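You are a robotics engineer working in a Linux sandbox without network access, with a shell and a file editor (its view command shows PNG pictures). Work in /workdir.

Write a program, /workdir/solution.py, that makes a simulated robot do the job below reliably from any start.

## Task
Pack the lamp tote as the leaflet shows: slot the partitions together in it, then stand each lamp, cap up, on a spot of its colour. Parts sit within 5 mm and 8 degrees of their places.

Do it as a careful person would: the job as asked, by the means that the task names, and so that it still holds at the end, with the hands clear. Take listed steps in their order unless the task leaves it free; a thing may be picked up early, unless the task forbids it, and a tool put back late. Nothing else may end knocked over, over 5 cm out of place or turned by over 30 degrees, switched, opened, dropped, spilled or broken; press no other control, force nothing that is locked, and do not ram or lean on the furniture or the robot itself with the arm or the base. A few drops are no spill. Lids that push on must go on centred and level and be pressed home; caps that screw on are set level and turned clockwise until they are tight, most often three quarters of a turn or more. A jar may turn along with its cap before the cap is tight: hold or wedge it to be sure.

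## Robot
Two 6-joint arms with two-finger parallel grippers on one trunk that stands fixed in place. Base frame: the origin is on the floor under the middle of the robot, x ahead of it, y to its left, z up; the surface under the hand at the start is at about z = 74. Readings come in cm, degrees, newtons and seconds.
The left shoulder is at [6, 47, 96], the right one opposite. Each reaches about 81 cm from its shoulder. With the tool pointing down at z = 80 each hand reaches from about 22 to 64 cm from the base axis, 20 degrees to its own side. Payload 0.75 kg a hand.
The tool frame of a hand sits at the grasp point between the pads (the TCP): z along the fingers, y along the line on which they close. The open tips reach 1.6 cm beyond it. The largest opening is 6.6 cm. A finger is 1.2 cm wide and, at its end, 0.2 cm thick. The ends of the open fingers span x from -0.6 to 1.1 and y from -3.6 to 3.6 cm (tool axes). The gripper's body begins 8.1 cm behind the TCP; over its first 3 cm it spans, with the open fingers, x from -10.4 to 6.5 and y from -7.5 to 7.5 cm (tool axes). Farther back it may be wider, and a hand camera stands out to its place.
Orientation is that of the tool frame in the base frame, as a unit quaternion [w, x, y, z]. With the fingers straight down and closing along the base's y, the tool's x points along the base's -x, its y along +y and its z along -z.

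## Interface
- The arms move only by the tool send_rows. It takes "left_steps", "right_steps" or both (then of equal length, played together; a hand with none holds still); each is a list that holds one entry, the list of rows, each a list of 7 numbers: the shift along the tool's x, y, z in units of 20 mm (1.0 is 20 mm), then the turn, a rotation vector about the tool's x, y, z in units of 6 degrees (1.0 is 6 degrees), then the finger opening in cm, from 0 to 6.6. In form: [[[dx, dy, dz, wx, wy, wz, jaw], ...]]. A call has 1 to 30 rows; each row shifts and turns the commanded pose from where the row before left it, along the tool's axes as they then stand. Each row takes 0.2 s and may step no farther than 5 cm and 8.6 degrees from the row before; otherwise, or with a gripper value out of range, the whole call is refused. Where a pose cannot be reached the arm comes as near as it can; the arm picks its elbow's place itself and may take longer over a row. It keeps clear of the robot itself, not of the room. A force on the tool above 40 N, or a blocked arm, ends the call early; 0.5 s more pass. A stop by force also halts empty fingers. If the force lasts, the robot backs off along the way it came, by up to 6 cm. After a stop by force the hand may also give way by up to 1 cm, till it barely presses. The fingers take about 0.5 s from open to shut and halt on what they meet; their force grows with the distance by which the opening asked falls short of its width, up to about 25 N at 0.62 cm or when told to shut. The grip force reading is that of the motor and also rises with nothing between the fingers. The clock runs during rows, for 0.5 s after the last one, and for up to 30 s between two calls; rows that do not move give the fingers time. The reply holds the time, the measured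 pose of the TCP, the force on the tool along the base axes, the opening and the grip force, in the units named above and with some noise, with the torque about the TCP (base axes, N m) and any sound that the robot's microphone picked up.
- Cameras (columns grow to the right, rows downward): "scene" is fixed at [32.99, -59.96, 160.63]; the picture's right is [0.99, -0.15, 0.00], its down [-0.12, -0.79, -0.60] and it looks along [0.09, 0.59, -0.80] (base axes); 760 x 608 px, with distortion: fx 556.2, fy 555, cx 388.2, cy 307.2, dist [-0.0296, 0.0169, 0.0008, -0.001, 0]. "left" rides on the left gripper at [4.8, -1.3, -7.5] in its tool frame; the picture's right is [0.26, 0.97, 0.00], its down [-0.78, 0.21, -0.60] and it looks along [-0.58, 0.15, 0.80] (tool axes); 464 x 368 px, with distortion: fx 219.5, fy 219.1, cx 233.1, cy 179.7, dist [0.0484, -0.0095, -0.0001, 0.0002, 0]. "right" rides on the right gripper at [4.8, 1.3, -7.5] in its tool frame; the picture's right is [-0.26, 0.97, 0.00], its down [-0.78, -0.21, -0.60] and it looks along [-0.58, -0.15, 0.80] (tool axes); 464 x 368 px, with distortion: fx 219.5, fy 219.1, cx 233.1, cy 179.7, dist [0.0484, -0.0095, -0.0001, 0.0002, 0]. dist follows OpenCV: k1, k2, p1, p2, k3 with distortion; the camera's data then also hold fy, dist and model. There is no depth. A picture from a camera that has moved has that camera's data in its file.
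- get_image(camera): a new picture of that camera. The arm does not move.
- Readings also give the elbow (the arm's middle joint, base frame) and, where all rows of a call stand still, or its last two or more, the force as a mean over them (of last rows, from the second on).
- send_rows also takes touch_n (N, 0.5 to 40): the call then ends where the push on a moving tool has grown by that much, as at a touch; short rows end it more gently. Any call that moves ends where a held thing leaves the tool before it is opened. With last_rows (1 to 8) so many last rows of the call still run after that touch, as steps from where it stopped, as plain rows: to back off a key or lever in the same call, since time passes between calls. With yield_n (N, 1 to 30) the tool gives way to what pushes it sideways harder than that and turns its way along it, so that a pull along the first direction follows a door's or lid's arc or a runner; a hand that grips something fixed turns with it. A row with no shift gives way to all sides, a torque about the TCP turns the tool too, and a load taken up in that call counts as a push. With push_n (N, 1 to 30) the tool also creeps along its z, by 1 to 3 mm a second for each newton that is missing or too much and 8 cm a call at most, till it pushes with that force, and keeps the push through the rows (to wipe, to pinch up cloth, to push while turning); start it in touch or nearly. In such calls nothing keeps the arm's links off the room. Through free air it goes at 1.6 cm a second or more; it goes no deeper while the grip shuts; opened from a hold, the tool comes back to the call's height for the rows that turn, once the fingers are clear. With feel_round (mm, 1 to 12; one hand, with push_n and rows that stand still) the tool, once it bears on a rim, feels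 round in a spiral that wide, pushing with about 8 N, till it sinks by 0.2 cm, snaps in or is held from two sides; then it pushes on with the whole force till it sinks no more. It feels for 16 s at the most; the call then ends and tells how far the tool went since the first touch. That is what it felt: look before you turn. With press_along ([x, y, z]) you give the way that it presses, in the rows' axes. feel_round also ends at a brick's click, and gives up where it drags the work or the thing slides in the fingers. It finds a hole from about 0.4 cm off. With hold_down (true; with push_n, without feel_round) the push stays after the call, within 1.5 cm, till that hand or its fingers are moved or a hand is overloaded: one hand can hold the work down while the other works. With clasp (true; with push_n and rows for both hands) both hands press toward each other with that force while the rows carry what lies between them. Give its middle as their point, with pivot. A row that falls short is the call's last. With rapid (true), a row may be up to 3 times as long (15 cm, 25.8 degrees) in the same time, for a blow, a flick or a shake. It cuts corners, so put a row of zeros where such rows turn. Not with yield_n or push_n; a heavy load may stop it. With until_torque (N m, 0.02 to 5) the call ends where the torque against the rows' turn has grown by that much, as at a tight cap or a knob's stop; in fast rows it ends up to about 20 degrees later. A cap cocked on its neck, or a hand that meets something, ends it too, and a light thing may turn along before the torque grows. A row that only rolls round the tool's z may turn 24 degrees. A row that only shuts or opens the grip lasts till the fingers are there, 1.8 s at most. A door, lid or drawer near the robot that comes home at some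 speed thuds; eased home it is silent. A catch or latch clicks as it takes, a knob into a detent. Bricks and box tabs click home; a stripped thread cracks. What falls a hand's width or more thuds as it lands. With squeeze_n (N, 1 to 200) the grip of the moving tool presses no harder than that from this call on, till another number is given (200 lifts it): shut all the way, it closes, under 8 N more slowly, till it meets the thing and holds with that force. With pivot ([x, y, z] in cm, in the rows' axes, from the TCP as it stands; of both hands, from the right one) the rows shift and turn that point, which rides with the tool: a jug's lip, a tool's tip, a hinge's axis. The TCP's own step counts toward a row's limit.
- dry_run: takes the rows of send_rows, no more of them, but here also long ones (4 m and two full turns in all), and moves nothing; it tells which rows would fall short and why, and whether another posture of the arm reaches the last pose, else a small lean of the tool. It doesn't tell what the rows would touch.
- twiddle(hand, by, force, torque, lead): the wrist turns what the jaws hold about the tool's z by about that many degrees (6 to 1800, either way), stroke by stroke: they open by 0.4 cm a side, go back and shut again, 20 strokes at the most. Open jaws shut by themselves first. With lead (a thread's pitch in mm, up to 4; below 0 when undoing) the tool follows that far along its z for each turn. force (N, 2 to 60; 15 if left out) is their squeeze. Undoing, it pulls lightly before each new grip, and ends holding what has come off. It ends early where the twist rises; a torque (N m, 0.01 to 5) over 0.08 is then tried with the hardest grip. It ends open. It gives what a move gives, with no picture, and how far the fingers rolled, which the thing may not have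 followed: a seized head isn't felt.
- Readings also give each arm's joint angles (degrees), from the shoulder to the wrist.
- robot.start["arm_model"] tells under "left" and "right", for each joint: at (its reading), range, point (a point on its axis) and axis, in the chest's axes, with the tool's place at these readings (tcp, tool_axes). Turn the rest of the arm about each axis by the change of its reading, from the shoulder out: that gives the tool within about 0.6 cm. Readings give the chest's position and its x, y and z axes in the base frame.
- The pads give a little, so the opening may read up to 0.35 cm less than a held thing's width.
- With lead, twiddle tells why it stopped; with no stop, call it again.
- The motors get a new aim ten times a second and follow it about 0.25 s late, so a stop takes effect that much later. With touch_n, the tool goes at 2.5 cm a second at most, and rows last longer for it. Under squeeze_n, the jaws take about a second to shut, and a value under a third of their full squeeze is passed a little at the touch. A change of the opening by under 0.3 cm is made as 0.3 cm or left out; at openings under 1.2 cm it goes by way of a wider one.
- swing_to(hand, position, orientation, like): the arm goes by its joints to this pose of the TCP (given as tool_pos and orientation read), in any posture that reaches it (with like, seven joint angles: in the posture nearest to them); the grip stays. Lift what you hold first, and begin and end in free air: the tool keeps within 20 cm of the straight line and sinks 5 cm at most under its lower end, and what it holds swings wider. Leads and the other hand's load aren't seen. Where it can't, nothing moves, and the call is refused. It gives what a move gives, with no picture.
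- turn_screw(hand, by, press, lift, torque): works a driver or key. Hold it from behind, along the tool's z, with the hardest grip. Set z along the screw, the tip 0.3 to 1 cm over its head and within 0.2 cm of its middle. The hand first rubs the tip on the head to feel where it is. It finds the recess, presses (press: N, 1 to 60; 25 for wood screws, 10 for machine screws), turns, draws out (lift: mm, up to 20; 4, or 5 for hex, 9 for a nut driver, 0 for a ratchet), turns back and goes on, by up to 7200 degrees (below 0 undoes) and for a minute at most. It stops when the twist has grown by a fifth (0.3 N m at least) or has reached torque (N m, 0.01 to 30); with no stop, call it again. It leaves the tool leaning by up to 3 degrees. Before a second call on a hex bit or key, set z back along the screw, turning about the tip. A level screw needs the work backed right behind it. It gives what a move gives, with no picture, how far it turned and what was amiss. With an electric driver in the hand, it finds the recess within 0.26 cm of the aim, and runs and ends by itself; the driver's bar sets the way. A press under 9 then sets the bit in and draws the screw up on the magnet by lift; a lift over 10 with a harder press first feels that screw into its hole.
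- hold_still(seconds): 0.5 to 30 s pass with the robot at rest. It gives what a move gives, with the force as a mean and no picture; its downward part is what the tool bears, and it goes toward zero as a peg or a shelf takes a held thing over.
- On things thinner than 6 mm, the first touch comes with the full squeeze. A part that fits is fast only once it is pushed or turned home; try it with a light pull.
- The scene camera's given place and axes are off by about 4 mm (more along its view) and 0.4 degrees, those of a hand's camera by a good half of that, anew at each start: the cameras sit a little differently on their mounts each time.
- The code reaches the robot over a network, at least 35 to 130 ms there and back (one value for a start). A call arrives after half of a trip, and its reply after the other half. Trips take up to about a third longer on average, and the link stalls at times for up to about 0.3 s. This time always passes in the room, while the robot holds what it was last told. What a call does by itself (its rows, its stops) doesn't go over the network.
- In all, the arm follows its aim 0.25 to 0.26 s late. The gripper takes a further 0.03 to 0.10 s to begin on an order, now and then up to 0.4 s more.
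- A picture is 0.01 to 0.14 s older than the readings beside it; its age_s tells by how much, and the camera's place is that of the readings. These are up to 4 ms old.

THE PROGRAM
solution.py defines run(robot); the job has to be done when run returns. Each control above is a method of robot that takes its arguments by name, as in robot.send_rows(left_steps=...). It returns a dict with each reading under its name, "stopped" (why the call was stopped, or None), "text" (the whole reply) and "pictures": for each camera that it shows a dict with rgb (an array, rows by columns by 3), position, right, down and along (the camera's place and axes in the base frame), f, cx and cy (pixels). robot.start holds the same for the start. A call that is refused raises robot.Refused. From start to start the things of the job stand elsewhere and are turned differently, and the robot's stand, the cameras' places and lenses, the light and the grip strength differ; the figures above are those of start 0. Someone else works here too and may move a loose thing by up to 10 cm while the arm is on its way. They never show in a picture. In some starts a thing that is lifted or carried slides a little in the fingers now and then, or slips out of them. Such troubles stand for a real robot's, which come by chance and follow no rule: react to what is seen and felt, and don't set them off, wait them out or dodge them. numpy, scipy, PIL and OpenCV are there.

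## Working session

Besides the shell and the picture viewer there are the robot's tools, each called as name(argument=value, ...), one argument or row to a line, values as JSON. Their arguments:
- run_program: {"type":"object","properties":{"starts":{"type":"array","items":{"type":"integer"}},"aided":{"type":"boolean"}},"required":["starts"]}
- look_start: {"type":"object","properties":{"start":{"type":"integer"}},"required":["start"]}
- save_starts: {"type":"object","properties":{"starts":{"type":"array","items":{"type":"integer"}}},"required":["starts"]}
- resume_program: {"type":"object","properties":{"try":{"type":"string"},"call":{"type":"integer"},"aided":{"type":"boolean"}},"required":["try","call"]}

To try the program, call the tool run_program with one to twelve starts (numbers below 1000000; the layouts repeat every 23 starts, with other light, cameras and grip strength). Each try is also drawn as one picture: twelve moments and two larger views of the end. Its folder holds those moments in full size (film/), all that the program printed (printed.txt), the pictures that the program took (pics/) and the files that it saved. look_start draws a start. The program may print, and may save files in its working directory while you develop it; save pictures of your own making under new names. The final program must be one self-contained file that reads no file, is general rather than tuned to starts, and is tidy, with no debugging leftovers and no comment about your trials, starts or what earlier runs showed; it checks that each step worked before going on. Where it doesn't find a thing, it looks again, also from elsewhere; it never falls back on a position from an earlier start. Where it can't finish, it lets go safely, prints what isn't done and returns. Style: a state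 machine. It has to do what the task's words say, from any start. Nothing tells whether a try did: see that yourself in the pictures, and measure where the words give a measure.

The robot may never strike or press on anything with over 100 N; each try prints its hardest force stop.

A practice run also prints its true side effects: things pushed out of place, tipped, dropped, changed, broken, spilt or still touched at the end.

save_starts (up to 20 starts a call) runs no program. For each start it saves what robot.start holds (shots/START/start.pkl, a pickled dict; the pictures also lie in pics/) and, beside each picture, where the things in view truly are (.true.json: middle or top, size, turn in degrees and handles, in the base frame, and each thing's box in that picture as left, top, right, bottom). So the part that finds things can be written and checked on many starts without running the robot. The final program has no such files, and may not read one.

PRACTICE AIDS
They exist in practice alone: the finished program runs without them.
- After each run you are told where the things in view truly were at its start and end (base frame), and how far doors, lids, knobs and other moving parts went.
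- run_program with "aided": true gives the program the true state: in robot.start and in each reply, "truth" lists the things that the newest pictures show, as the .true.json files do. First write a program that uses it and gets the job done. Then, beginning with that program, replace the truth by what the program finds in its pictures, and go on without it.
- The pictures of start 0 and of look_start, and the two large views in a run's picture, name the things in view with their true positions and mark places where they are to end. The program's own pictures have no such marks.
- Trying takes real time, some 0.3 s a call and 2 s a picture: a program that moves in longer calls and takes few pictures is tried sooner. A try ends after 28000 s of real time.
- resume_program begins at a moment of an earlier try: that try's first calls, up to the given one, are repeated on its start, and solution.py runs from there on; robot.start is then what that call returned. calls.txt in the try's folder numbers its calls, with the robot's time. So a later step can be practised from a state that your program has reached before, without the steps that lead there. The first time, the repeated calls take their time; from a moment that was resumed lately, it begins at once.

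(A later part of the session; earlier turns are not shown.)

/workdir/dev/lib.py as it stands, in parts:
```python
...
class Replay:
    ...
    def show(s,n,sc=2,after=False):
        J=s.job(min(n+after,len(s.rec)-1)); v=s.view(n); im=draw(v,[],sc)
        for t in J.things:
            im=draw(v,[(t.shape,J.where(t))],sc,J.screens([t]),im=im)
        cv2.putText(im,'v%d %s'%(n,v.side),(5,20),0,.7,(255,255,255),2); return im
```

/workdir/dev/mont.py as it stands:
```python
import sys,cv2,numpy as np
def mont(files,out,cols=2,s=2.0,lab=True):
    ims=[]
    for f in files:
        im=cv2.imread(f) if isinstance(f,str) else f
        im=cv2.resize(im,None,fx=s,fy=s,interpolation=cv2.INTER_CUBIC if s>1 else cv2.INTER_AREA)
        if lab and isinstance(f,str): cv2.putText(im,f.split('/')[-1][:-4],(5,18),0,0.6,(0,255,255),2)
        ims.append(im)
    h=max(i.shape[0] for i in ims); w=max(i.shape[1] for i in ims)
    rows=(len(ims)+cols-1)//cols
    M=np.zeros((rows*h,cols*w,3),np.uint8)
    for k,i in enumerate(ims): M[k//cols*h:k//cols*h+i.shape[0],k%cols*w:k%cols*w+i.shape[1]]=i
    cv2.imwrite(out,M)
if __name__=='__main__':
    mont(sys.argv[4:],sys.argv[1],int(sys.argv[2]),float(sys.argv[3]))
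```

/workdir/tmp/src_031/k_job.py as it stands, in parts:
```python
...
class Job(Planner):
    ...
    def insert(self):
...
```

```bash
cd /workdir && grep -c "TEST DROP" runs/033*/log.txt; n=$(grep -n "TEST DROP" runs/033_start3027/log.txt | tail -1 | cut -d: -f1); tail -n +$((n-4)) runs/033_start3027/log.txt | grep -v "settle\|confirms\|tote True" | cut -c1-200 | head -70; echo; n=$(grep -n "tote is not seen" runs/033_start3028/log.txt | head -1 | cut -d: -f1); tail -n +$((n-30)) runs/033_start3028/log.txt | cut -c1-200 | head -75
```

```text
runs/033_start3023/log.txt:9
runs/033_start3024/log.txt:10
runs/033_start3025/log.txt:10
runs/033_start3026/log.txt:10
runs/033_start3027/log.txt:5
runs/033_start3028/log.txt:4
   grip right (0, 24) width 2.48 force 23.5
   v[179] load True 57/59 slid [-0.36 -0.06  0.06  0.05  0.05  0.  ] w 2.48 est-true [-0.01  0.16  0.01] dyaw 0.0 tilt 0.4/0
CARRY t=1344 call=569 cpu=135
INSERT t=1344 call=569 cpu=135 right x -0.0 z 6.2 tilt 10 flip 0 lean 0 cost 0.18
>>> Trouble in insert: the right arm was stopped: TEST DROP
RECOVER t=1354 call=571 cpu=135
SEARCH t=1360 call=575 cpu=135
   v181 left tote None 0/0
   v183 left tote None 5/6
   v[181, 182, 183] add_lamp green lamp 2 False est-true [ 3.77 18.27 -0.55] dyaw 0.0 tilt 0.0/36
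   v188 left tote None 14/20
   v189 left tote None 0/0
   v[188, 189, 190] add_lamp green lamp 1 False est-true [ 3.79 18.26 -0.55] dyaw 0.0 tilt 0.0/36
   v[192, 193, 194] add_lamp green lamp 2 True est-true [-0.12  0.19 -0.09] dyaw 0.0 tilt 34.1/36
CHOOSE t=1441 call=606 cpu=144
FETCH t=1441 call=606 cpu=145 green lamp [37.8  -3.96 75.53] right x 0.0 z 6.2 tilt 20 flip 1 lean 0 cost 0.69 goal [ 0.   -2.85]
   packed lo 0.14/0.9 ye 0.12/0.1 sh 0.11/0.5 sh 0.14/0.6 sh 0.23/0.3 sh 0.37/14.6 re 0.10/0.2 re 0.07/0.1 ye 0.09/0.0 gr 11.48/34.1
   packed lo 0.20/0.9 ye 0.12/0.1 sh 0.11/0.5 sh 0.14/0.6 sh 0.28/0.5 sh 0.37/14.6 re 0.10/0.2 re 0.07/0.1 ye 0.09/0.0 gr 11.48/34.1
   grip right (0, 24) width 2.48 force 23.0
   v[197] load True 26/32 slid [ 0.06 -0.88  0.02 -0.02 -0.   -0.05] w 2.48 est-true [-0.05  0.24  0.02] dyaw 0.0 tilt 35.2/36
CARRY t=1460 call=615 cpu=146
INSERT t=1460 call=615 cpu=146 right x 0.1 z 6.2 tilt 21 flip 1 lean 0 cost 0.54
   v[198, 199] load True 73/89 slid [ 0.05  0.22  0.01 -0.03  0.01  0.07] w 2.48 est-true [-0.22  0.23 -0.08] dyaw 0.0 tilt 0.5/2
   lower True off [ 0.21 -0.01 -0.32 -0.13  0.2  -0.35] F [3.1, 5.4, 1.4]
   lower True off [ 0.07 -0.05 -0.13 -0.03  0.09 -0.  ] F [4.4, 3.9, 4.2]
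   v201 right tote None 42/44
   v[200, 201] load True 25/47 slid [-0.07  0.16 -0.03  0.07  0.01 -0.07] w 2.46 est-true [-0.28  0.25  0.01] dyaw 0.0 tilt 0.2/2
   grip right (3.8000000000000003,) width 3.76 force 0.1
   packed lo 0.15/1.0 ye 0.12/0.1 sh 0.24/0.3 sh 0.18/0.8 sh 0.20/2.2 sh 0.31/18.9 re 0.07/0.2 re 0.07/0.1 ye 0.04/0.1 gr 0.14/0.1
CHOOSE t=1499 call=633 cpu=149
FETCH t=1499 call=633 cpu=149 short partition [40.14 -2.07 74.62] right x -3.0 z 3.5 tilt 0 flip 0 lean 0 cost 0.10 goal [8.55 0.  ]
   packed lo 0.18/0.9 ye 0.12/0.1 sh 0.24/0.3 sh 0.18/0.8 sh 0.21/3.0 sh 0.27/18.7 re 0.07/0.2 re 0.07/0.1 ye 0.04/0.1 gr 0.18/0.1
   packed lo 0.16/0.8 ye 0.12/0.1 sh 0.24/0.3 sh 0.18/0.8 sh 0.17/3.0 sh 0.27/18.8 re 0.07/0.2 re 0.07/0.1 ye 0.04/0.1 gr 0.18/0.1
   grip right (0, 200) width 0.18 force 29.2
CARRY t=1519 call=642 cpu=150
INSERT t=1519 call=642 cpu=150 right x -3.0 z 3.5 tilt 0 flip 0 lean 0 cost 0.05
   v206 left tote False 14/241
   v[206, 207] load False 21/85 slid [ 0.  0.  0. -0.  0.  0.] w 0.18 est-true [-0.09  0.23  0.22] dyaw 0.4 tilt 0.1/2
   lower True off [ 0.38 -0.34  0.03  0.06  0.12 -0.07] F [1.9, 1.7, 6.6]
   v208 left tote False 43/139
   v[208, 209] load False 39/108 slid [ 0.  0.  0. -0.  0.  0.] w 0.2 est-true [-0.11  0.13  0.14] dyaw 0.5 tilt 0.5/3
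   lower False off [ 0.69 -0.84 -0.16  0.31  0.25  0.57] F [-4.9, -7.1, 10.1]
>>> Trouble in insert: the short partition does not go in
RECOVER t=1548 call=654 cpu=152
CARRY t=1556 call=658 cpu=152
INSERT t=1556 call=658 cpu=152 right x -3.0 z 3.5 tilt 0 flip 0 lean 0 cost 0.05
   v[210, 211] load True 80/92 slid [-0.57 -5.27  0.43  0.03  0.07  0.09] w 0.18 est-true [-0.1   0.22 -0.04] dyaw 0.4 tilt 4.8/6
   lower True off [ 0.25 -0.39 -0.2   0.2  -0.04  0.3 ] F [-6.0, -8.7, 6.5]
   v212 left tote None 44/155
   v[212, 213] load True 77/107 slid [ 0.11 -3.53  0.05  0.03  0.01 -0.01] w 0.18 est-true [-0.12  0.2   0.01] dyaw -0.1 tilt 3.9/5
>>> Trouble in insert: the short partition does not go in
RECOVER t=1570 call=668 cpu=153
CARRY t=1578 call=672 cpu=153
INSERT t=1578 call=672 cpu=153 right x -2.9 z 3.6 tilt 9 flip 0 lean 0 cost 0.40
   v[214, 215] load True 97/112 slid [ 0.07 -1.32 -0.3  -0.01  0.01  0.01] w 0.18 est-true [-0.1   0.24  0.02] dyaw 0.6 tilt 1.3/1
   lower True off [ 0.28 -0.23 -0.33  0.04  0.04 -0.  ] F [-6.6, -9.9, 5.2]
   v216 left tote None 15/132
   v[216, 217] load True 80/110 slid [-0.38 -4.34 -0.3   0.08  0.01 -0.07] w 0.18 est-true [-0.2   0.26  0.  ] dyaw 1.2 tilt 4.7/5
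>>> Trouble in insert: the short partition does not go in
RECOVER t=1602 call=686 cpu=154
CARRY t=1610 call=690 cpu=154
INSERT t=1610 call=690 cpu=154 right x -2.9 z 3.5 tilt 15 flip 0 lean 0 cost 1.70
   v[218, 219] load True 93/111 slid [ 0.12 -0.45  0.05 -0.05 -0.01  0.02] w 0.18 est-true [-0.1   0.26  0.03] dyaw 0.4 tilt 0.7/1
   lower True off [ 0.36 -0.19 -0.05  0.06  0.2  -0.09] F [-7.6, -10.3, 4.6]
   v220 left tote None 19/141
   v[220, 221] load True 85/107 slid [-0.4  -5.37  0.23  0.07  0.02 -0.1 ] w 0.18 est-true [-0.19  0.34  0.04] dyaw 0.9 tilt 5.6/6
>>> Trouble in insert: the short partition does not go in
RECOVER t=1637 call=706 cpu=155
CARRY t=1645 call=710 cpu=155
>>> Trouble in carry: no way on is found for the short partition

INSERT t=729 call=318 cpu=80 left x -0.1 z 6.0 tilt 10 flip 0 lean 0 cost 0.74
>>> Trouble in insert: the left arm was stopped: TEST DROP
RECOVER t=733 call=319 cpu=80
SEARCH t=739 call=323 cpu=80
   v112 left tote True 165/206 [-0.01 -0.   -0.08 -0.    0.04 -0.01] jumps 0 est-true [-0.05  0.01  0.  ] dyaw -0.5 tilt 0.0/0
   v112 confirms ['leafle', 'green ', 'green ', 'narrow'] missing ['yellow lamp']
   v113 left tote True 208/255 [-0.   -0.01 -0.01 -0.01  0.01 -0.  ] jumps 0 est-true [-0.05  0.01  0.  ] dyaw -0.5 tilt 0.0/0
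   v114 left tote True 116/146 [-0.01 -0.    0.07 -0.03  0.   -0.01] jumps 0 est-true [-0.06  0.01  0.  ] dyaw -0.5 tilt 0.0/0
   v115 left tote True 213/248 [-0.    0.01  0.08 -0.01  0.03  0.01] jumps 0 est-true [-0.06  0.02  0.  ] dyaw -0.5 tilt 0.0/0
   v[113, 114, 115] add_lamp yellow lamp 1 True est-true [ 0.04  0.12 -0.09] dyaw 0.0 tilt 43.6/42
CHOOSE t=758 call=332 cpu=83
FETCH t=758 call=332 cpu=84 yellow lamp [40.52  5.13 75.82] right x 0.0 z 6.2 tilt 30 flip 0 lean 0 cost 1.98 goal [-5.7   2.85]
   v116 right tote True 137/149 [-0.01  0.05  0.01  0.01 -0.02  0.01] jumps 0 est-true [-0.05  0.02  0.  ] dyaw -0.5 tilt 0.0/0
   v116 confirms ['blue l'] missing []
   packed sh 0.04/0.3 sh 0.44/18.9 sh 0.18/0.5 sh 0.09/0.8 lo 0.20/0.9 re 0.03/0.1 re 0.10/0.1 ye 1.93/43.6
CHOOSE t=781 call=339 cpu=85
FETCH t=781 call=339 cpu=85 short partition [43.39  1.38 74.47] left x 3.0 z 3.5 tilt 10 flip 0 lean 0 cost 0.53 goal [-2.85  0.  ]
   v117 left tote True 107/111 [ 0.02 -0.01  0.04 -0.03  0.01  0.  ] jumps 0 est-true [-0.06  0.02  0.  ] dyaw -0.5 tilt 0.0/0
   v117 confirms ['narrow'] missing []
   packed sh 0.04/0.3 sh 0.28/19.3 sh 0.18/0.5 sh 0.05/0.5 lo 0.15/0.9 re 0.04/0.1 re 0.10/0.1 ye 1.93/43.6
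   v118 left tote True 71/77 [ 0.04 -0.01 -0.08  0.02 -0.    0.01] jumps 0 est-true [-0.05  0.02  0.  ] dyaw -0.5 tilt 0.0/0
   v118 confirms [] missing []
   packed sh 0.16/3.7 sh 0.31/19.3 sh 0.18/0.5 sh 0.05/0.5 lo 0.14/0.8 re 0.04/0.1 re 0.10/0.1 ye 1.90/43.6
   settle 0.15 -> 0.15 in 0
   settle 0.31 -> 0.21 in 1
   grip left (0, 200) width 0.2 force 25.6
CARRY t=812 call=351 cpu=86
INSERT t=812 call=351 cpu=86 left x 3.1 z 3.7 tilt 10 flip 0 lean 0 cost 0.36
   v119 right tote False 3/166
   v120 left tote False 7/127
>>> Trouble in insert: the tote is not seen in its place
RECOVER t=821 call=355 cpu=87
SEARCH t=828 call=359 cpu=87
   v121 right tote True 174/266 [-0.02  0.01 -0.01  0.01 -0.02 -0.01] jumps 0 est-true [-0.05  0.02  0.  ] dyaw -0.5 tilt 0.0/0
   v121 confirms ['leafle', 'white '] missing ['yellow lamp', 'white lamp']
   v122 right tote True 59/62 [-0.01 -0.01  0.04 -0.04 -0.01 -0.  ] jumps 0 est-true [-0.05  0.01  0.  ] dyaw -0.5 tilt 0.0/0
   v123 right tote None 39/41
   v124 right tote None 33/45
   v[122, 123, 124] add_lamp white lamp 1 True est-true [0.1  0.08 0.48] dyaw 0.0 tilt 18.1/0
   v125 confirms ['leafle', 'blue l', 'wide h', 'green ', 'blue l', 'green ', 'white ', 'yellow'] missing []
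   v126 right tote None 39/40
   v127 right tote None 0/0
   v128 right tote None 0/0
   v[126, 127, 128] add_lamp yellow lamp 4 True est-true [-0.07 -0.04  0.05] dyaw 0.0 tilt 0.0/0
CARRY t=885 call=378 cpu=94
INSERT t=885 call=378 cpu=94 left x 3.1 z 3.7 tilt 10 flip 0 lean 0 cost 0.42
   v129 right tote True 146/214 [-0.03 -0.04  0.01  0.01 -0.01 -0.01] jumps 0 est-true [-0.05  0.01  0.  ] dyaw -0.5 tilt 0.0/0
   v130 left tote None 12/191
   v[129, 130] load False 27/75 slid [ 0.  0.  0. -0.  0. -0.] w 0.2 est-true [ 0.18 -0.01  0.09] dyaw -0.4 tilt 0.1/2
   settle 0.12 -> 0.12 in 0
   lower True off [-0.14 -0.07 -0.06  0.05 -0.16  0.15] F [1.0, -3.2, 4.6]
   v131 right tote True 150/208 [-0.02 -0.06  0.    0.04  0.01 -0.  ] jumps 0 est-true [-0.03  0.02  0.  ] dyaw -0.5 tilt 0.0/0
   v132 left tote False 15/89
   v[131, 132] load False 44/84 slid [ 0.  0.  0. -0.  0. -0.] w 0.2 est-true [ 0.16 -0.09  0.06] dyaw -0.5 tilt 0.1/2
   lower True off [ 0.04 -0.03  0.04  0.04  0.08 -0.11] F [3.1, -5.2, 3.4]
   lower True off [-0.03 -0.08 -0.15  0.08  0.01  0.24] F [-7.6, 9.7, 5.3]
   v133 right tote True 162/194 [-0.02 -0.07  0.02 -0.05  0.08 -0.  ] jumps 0 est-true [ 0.03 -0.    0.  ] dyaw -0.4 tilt 0.0/0
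   v134 left tote None 27/27
   v[133, 134] load True 40/46 slid [ 0.21  0.    0.28  0.04  0.04 -0.09] w 0.2 est-true [0.05 0.05 0.08] dyaw 0.1 tilt 0.1/2
   grip left (1.8000000000000003,) width 1.8 force 0.1
   v135 right tote True 210/236 [-0.04 -0.04 -0.   -0.03  0.02 -0.01] jumps 0 est-true [0.   0.01 0.  ] dyaw -0.5 tilt 0.0/0
   v136 left tote True 138/141 [ 0.01 -0.02  0.04 -0.03 -0.03 -0.01] jumps 0 est-true [-0.01 -0.    0.  ] dyaw -0.4 tilt 0.0/0
   packed sh 0.17/3.6 sh 0.12/0.6 sh 0.12/17.3 sh 0.06/2.6 lo 0.13/0.8 re 0.07/0.1 re 0.10/0.1 ye 1.90/43.6
CHOOSE t=928 call=397 cpu=97
FETCH t=928 call=397 cpu=97 short partition [43.87 -9.48 74.51] right x -3.0 z 3.5 tilt 0 flip 0 lean 0 cost 0.11 goal [8.55 0.  ]
   v137 right tote True 120/127 [-0.03  0.    0.03 -0.04  0.    0.01] jumps 0 est-true [-0.03 -0.    0.  ] dyaw -0.4 tilt 0.0/0
   v137 confirms ['wide h', 'green '] missing []
   packed sh 0.20/3.7 sh 0.15/0.5 sh 0.14/16.9 sh 0.06/2.6 lo 0.15/0.8 re 0.07/0.1 re 0.10/0.1 ye 1.90/43.6
   v138 right tote True 94/99 [-0.01  0.01 -0.12  0.    0.    0.01] jumps 0 est-true [-0.03  0.    0.  ] dyaw -0.5 tilt 0.0/0
   v138 confirms ['green '] missing []
   packed sh 0.20/3.7 sh 0.15/0.5 sh 0.13/16.9 sh 0.06/2.6 lo 0.13/0.8 re 0.07/0.1 re 0.10/0.1 ye 1.90/43.6
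   settle 0.21 -> 0.12 in 1
   settle 0.30 -> 0.19 in 1
   grip right (0, 200) width 0.2 force 25.1
CARRY t=959 call=409 cpu=98
```

```bash
cd /workdir && grep -n "add_lamp" runs/033_start3023/log.txt | cut -c1-120 | sed -n 3,8p; grep -n "add_lamp" runs/033_start3024/log.txt | cut -c1-120 | head -6;  grep -n "add_lamp\|DROP\|GIVE" runs/033_start3026/log.txt | cut -c1-120 | head -14; grep -B12 -A3 "did not get hold" runs/033_start3028/log.txt | head -36 | cut -c1-170; python - <<'EOF'
import sys; sys.path.insert(0,'/workdir/dev')
from lib import *
ims=[Replay('033_start3023').show(191,1,True),Replay('033_start3024').show(156,1,True),Replay('033_start3024').show(157,1,True),Replay('033_start3027').show(195,1,True),Replay('033_start3028').show(116,1,True),Replay('033_start3028').show(148,1,True)]
mont([cv2.resize(i,(464,368)) for i in ims],'/workdir/tmp/a.png',3,1.2)
EOF
```

```text
260:   v[105, 106, 107] add_lamp yellow lamp 4 True est-true [0.13 0.71 0.05] dyaw 0.0 tilt 0.0/0
344:   v[131, 132, 133] add_lamp yellow lamp 4 True est-true [0.19 0.6  0.05] dyaw 0.0 tilt 0.0/0
348:   v[134, 135, 136] add_lamp blue lamp 3 True est-true [0.18 0.46 0.05] dyaw 0.0 tilt 0.0/0
386:   v[148, 149, 150] add_lamp yellow lamp 2 True est-true [0.03 0.4  0.05] dyaw 0.0 tilt 0.0/0
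407:   v[155, 156, 157] add_lamp yellow lamp 3 True est-true [0.11 0.39 0.02] dyaw 0.0 tilt 100.4/101
491:   v[181, 182, 183] add_lamp green lamp 3 True est-true [ 0.33  0.79 -0.06] dyaw 0.0 tilt 101.8/101
219:   v[90, 91, 92] add_lamp red lamp 1 True est-true [-0.29  0.01  0.05] dyaw 0.0 tilt 0.0/0
344:   v[134, 135, 136] add_lamp yellow lamp 4 True est-true [-0.23  0.17  0.05] dyaw 0.0 tilt 0.0/0
390:   v[150, 151, 152] add_lamp yellow lamp 3 True est-true [-0.18  0.03  0.07] dyaw 0.0 tilt 99.1/101
440:   v[162, 163, 164] add_lamp green lamp 3 True est-true [-0.    0.32  0.04] dyaw 0.0 tilt 99.5/101
506:   v[184, 185, 186] add_lamp green lamp 4 True est-true [-0.06  0.36  0.05] dyaw 0.0 tilt 0.0/0
552:   v[200, 201, 202] add_lamp blue lamp 1 True est-true [0.04 0.12 0.05] dyaw 0.0 tilt 0.0/0
189:>>> Trouble in insert: the right arm was stopped: TEST DROP
197:   v[79, 80, 81] add_lamp red lamp 1 True est-true [-0.09 -0.03  0.05] dyaw 0.0 tilt 0.0/0
235:>>> Trouble in insert: the right arm was stopped: TEST DROP
243:   v[95, 96, 97] add_lamp red lamp 1 False est-true [-14.6    3.6   -0.35] dyaw 0.0 tilt 0.0/0
247:   v[98, 99, 100] add_lamp yellow lamp 4 True est-true [ 0.07 -0.09  0.05] dyaw 0.0 tilt 0.0/0
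252:   v[102, 103, 104] add_lamp red lamp 1 False est-true [1.17 8.7  1.85] dyaw 0.0 tilt 0.0/101
264:   v[109, 110, 111] add_lamp red lamp 1 True est-true [ 0.41 -1.31  1.4 ] dyaw 0.0 tilt 40.5/101
279:   v[115, 116, 117] add_lamp red lamp 3 False est-true [1.12 8.73 1.85] dyaw 0.0 tilt 0.0/101
292:   v[123, 124, 125] add_lamp red lamp 1 False est-true [1.17 8.82 1.85] dyaw 0.0 tilt 0.0/101
306:   v[131, 132, 133] add_lamp red lamp 1 False est-true [1.13 8.75 1.86] dyaw 0.0 tilt 0.0/101
312:   v[135, 136, 137] add_lamp red lamp 3 False est-true [1.13 8.75 1.86] dyaw 0.0 tilt 0.0/101
322:   v[141, 142, 143] add_lamp red lamp 2 False est-true [1.13 8.75 1.86] dyaw 0.0 tilt 0.0/101
338:   v[150, 151, 152] add_lamp green lamp 3 True est-true [-0.   -0.17  0.05] dyaw 0.0 tilt 0.0/0
340:>>> GIVEUP red lamp view 153
CHOOSE t=985 call=426 cpu=99
FETCH t=985 call=426 cpu=100 yellow lamp [40.45  5.24 75.82] right x 0.0 z 6.2 tilt 30 flip 0 lean 0 cost 2.04 goal [-5.7   2.85]
   v147 right tote True 145/153 [-0.01  0.03  0.    0.01 -0.02 -0.01] jumps 0 est-true [-0.06 -0.    0.  ] dyaw 0.4 tilt 0.0/0
   v147 confirms ['blue l'] missing []
   packed sh 0.19/3.5 sh 0.13/0.5 sh 0.20/0.1 sh 0.05/3.6 lo 0.19/0.7 re 0.07/0.1 re 0.10/0.1 ye 1.90/43.6
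   v148 right tote True 106/111 [-0.02  0.01  0.04  0.01 -0.02 -0.01] jumps 0 est-true [-0.05 -0.01  0.  ] dyaw 0.4 tilt 0.0/0
   v148 confirms ['blue l'] missing []
   packed sh 0.18/3.4 sh 0.13/0.5 sh 0.20/0.1 sh 0.05/3.6 lo 0.18/0.8 re 0.07/0.1 re 0.10/0.1 ye 1.90/43.6
   settle 0.35 -> 0.14 in 1
   settle 0.20 -> 0.20 in 0
   grip right (0, 24) width 0.0 force 17.9
   grip right (4.2,) width 4.15 force 0.1
>>> Trouble in fetch: the fingers did not get hold of the yellow lamp
RECOVER t=1013 call=437 cpu=101
CHOOSE t=1020 call=441 cpu=101
FETCH t=1020 call=441 cpu=103 yellow lamp [40.45  5.24 75.82] right x 0.0 z 6.2 tilt 30 flip 0 lean 0 cost 2.04 goal [-5.7   2.85]
   v149 right tote True 143/151 [-0.    0.03 -0.02 -0.01 -0.01 -0.01] jumps 0 est-true [-0.06 -0.01  0.  ] dyaw 0.4 tilt 0.0/0
   v149 confirms ['blue l'] missing []
   packed sh 0.18/3.4 sh 0.13/0.7 sh 0.20/0.1 sh 0.05/4.0 lo 0.17/0.9 re 0.07/0.1 re 0.10/0.1 ye 1.90/43.6
   v150 right tote True 107/110 [-0.02  0.02  0.02  0.   -0.02 -0.01] jumps 0 est-true [-0.05 -0.01  0.  ] dyaw 0.4 tilt 0.0/0
   v150 confirms ['blue l'] missing []
   packed sh 0.21/3.3 sh 0.13/0.7 sh 0.20/0.1 sh 0.05/4.0 lo 0.17/0.9 re 0.07/0.1 re 0.10/0.1 ye 1.90/43.6
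   settle 0.37 -> 0.12 in 1
   settle 0.22 -> 0.22 in 0
   grip right (0, 24) width 0.0 force 20.3
   grip right (4.2,) width 4.25 force 0.2
>>> Trouble in fetch: the fingers did not get hold of the yellow lamp
RECOVER t=1034 call=450 cpu=104
CHOOSE t=1041 call=454 cpu=104
FETCH t=1041 call=454 cpu=105 yellow lamp [40.45  5.23 75.82] right x 0.0 z 6.2 tilt 30 flip 0 lean 0 cost 2.05 goal [-5.7   2.85]
   v151 right tote True 141/148 [-0.02  0.04 -0.    0.    0.   -0.01] jumps 1 est-true [-0.09  0.02  0.  ] dyaw 0.4 tilt 0.0/0
   v151 confirms ['blue l'] missing []
   packed sh 0.21/3.3 sh 0.17/0.2 sh 0.20/0.1 sh 0.09/4.6 lo 0.20/1.0 re 0.07/0.1 re 0.10/0.1 ye 1.90/43.6
   v152 right tote True 102/106 [-0.05  0.02  0.07  0.03 -0.02 -0.02] jumps 1 est-true [-0.07  0.02  0.  ] dyaw 0.4 tilt 0.0/0
   v152 confirms ['blue l'] missing []
   packed sh 0.22/3.3 sh 0.14/0.1 sh 0.20/0.1 sh 0.09/4.6 lo 0.19/0.9 re 0.07/0.1 re 0.10/0.1 ye 1.90/43.6
```

View /workdir/tmp/a.png

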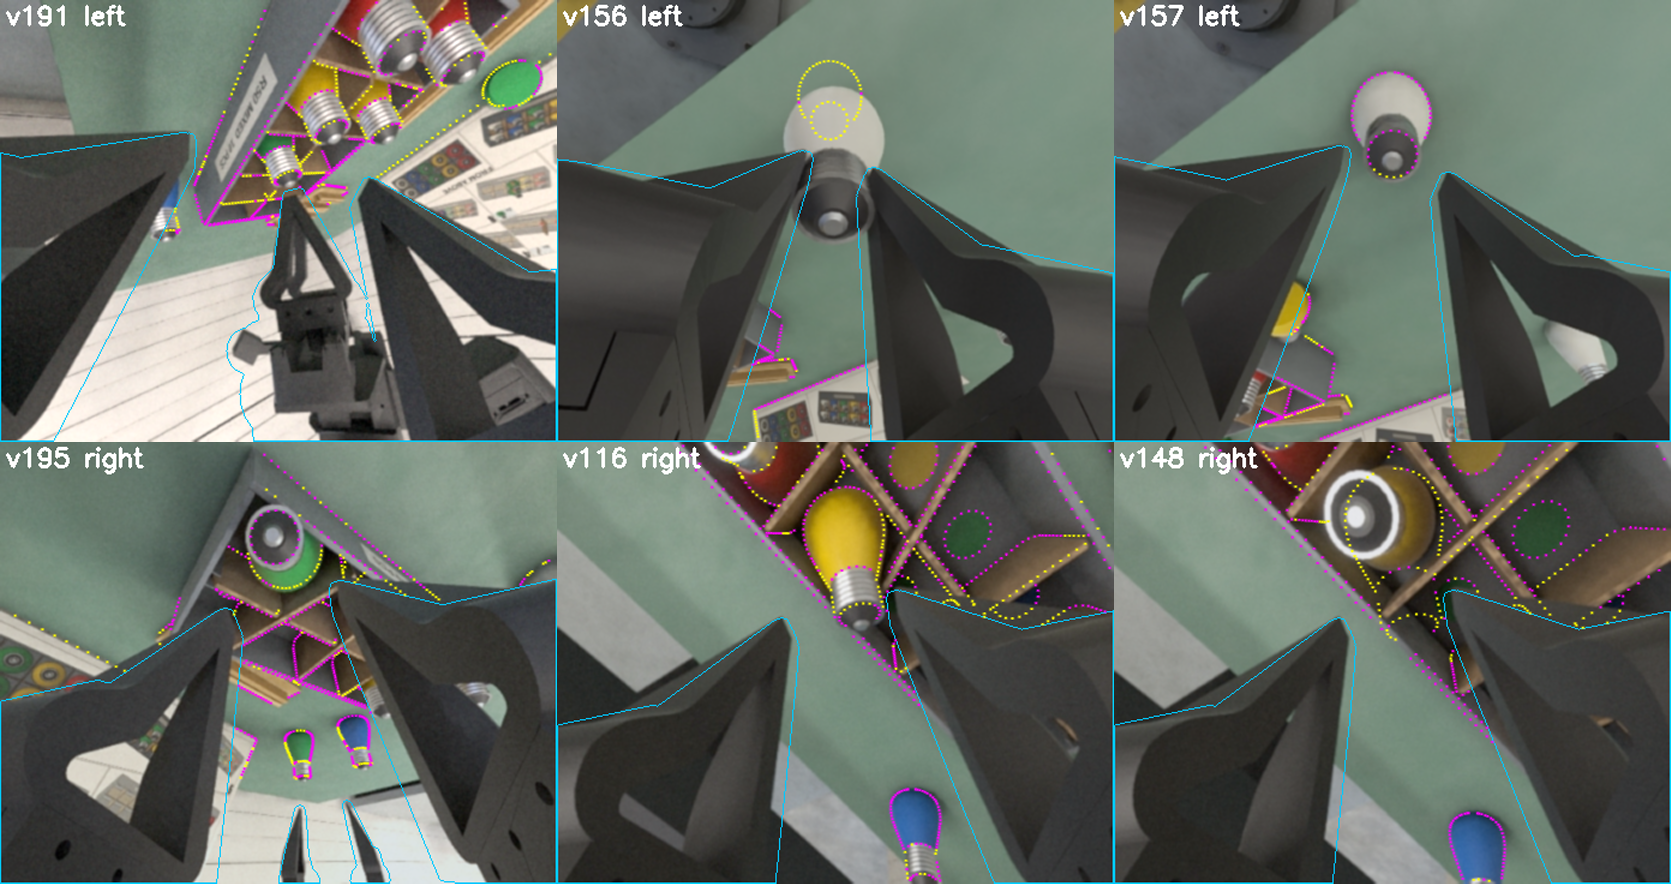

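```bash
cd /workdir && cp tmp/solution_031.py solution.py && wc -l solution.py src/*.py && diff -r src tmp/src_031; ls; ls dev
```

```text
  2441 solution.py
   111 src/a_math.py
    85 src/b_kin.py
   302 src/c_view.py
   341 src/d_shapes.py
   100 src/e_rig.py
    73 src/f_space.py
   141 src/g_arm.py
   206 src/h_cell.py
   298 src/i_eyes.py
   263 src/j_plan.py
   521 src/k_job.py
  4882 total
diff -r src/i_eyes.py tmp/src_031/i_eyes.py
120c120
<             return None if known and fit.good(0.5, 30) and distance(fit.T, self.rig.tote) < 0.4 else False
---
>             return None if known and fit.good(0.5, 50) and distance(fit.T, self.rig.tote) < 0.4 else False
dev
pics
runs
shots
solution.py
src
start0
tmp
base.py
build.py
cam0.py
chk.py
dbg.py
drop.py
drop2.py
e1.py
e2.py
e3.py
e4.py
e5.py
e6.py
e7.py
ed.py
endchk.py
fol.py
fold.py
fold2.py
fold3.py
fold4.py
kin.py
lib.py
lint.py
lost.py
masks.py
mont.py
moves.py
near.py
near_base.py
off.py
p1.py
p2.py
p3.py
paint.py
paint2.py
paint3.py
plantest.py
plot.py
resume.py
show.py
skew.py
stop1.py
tr.py
```

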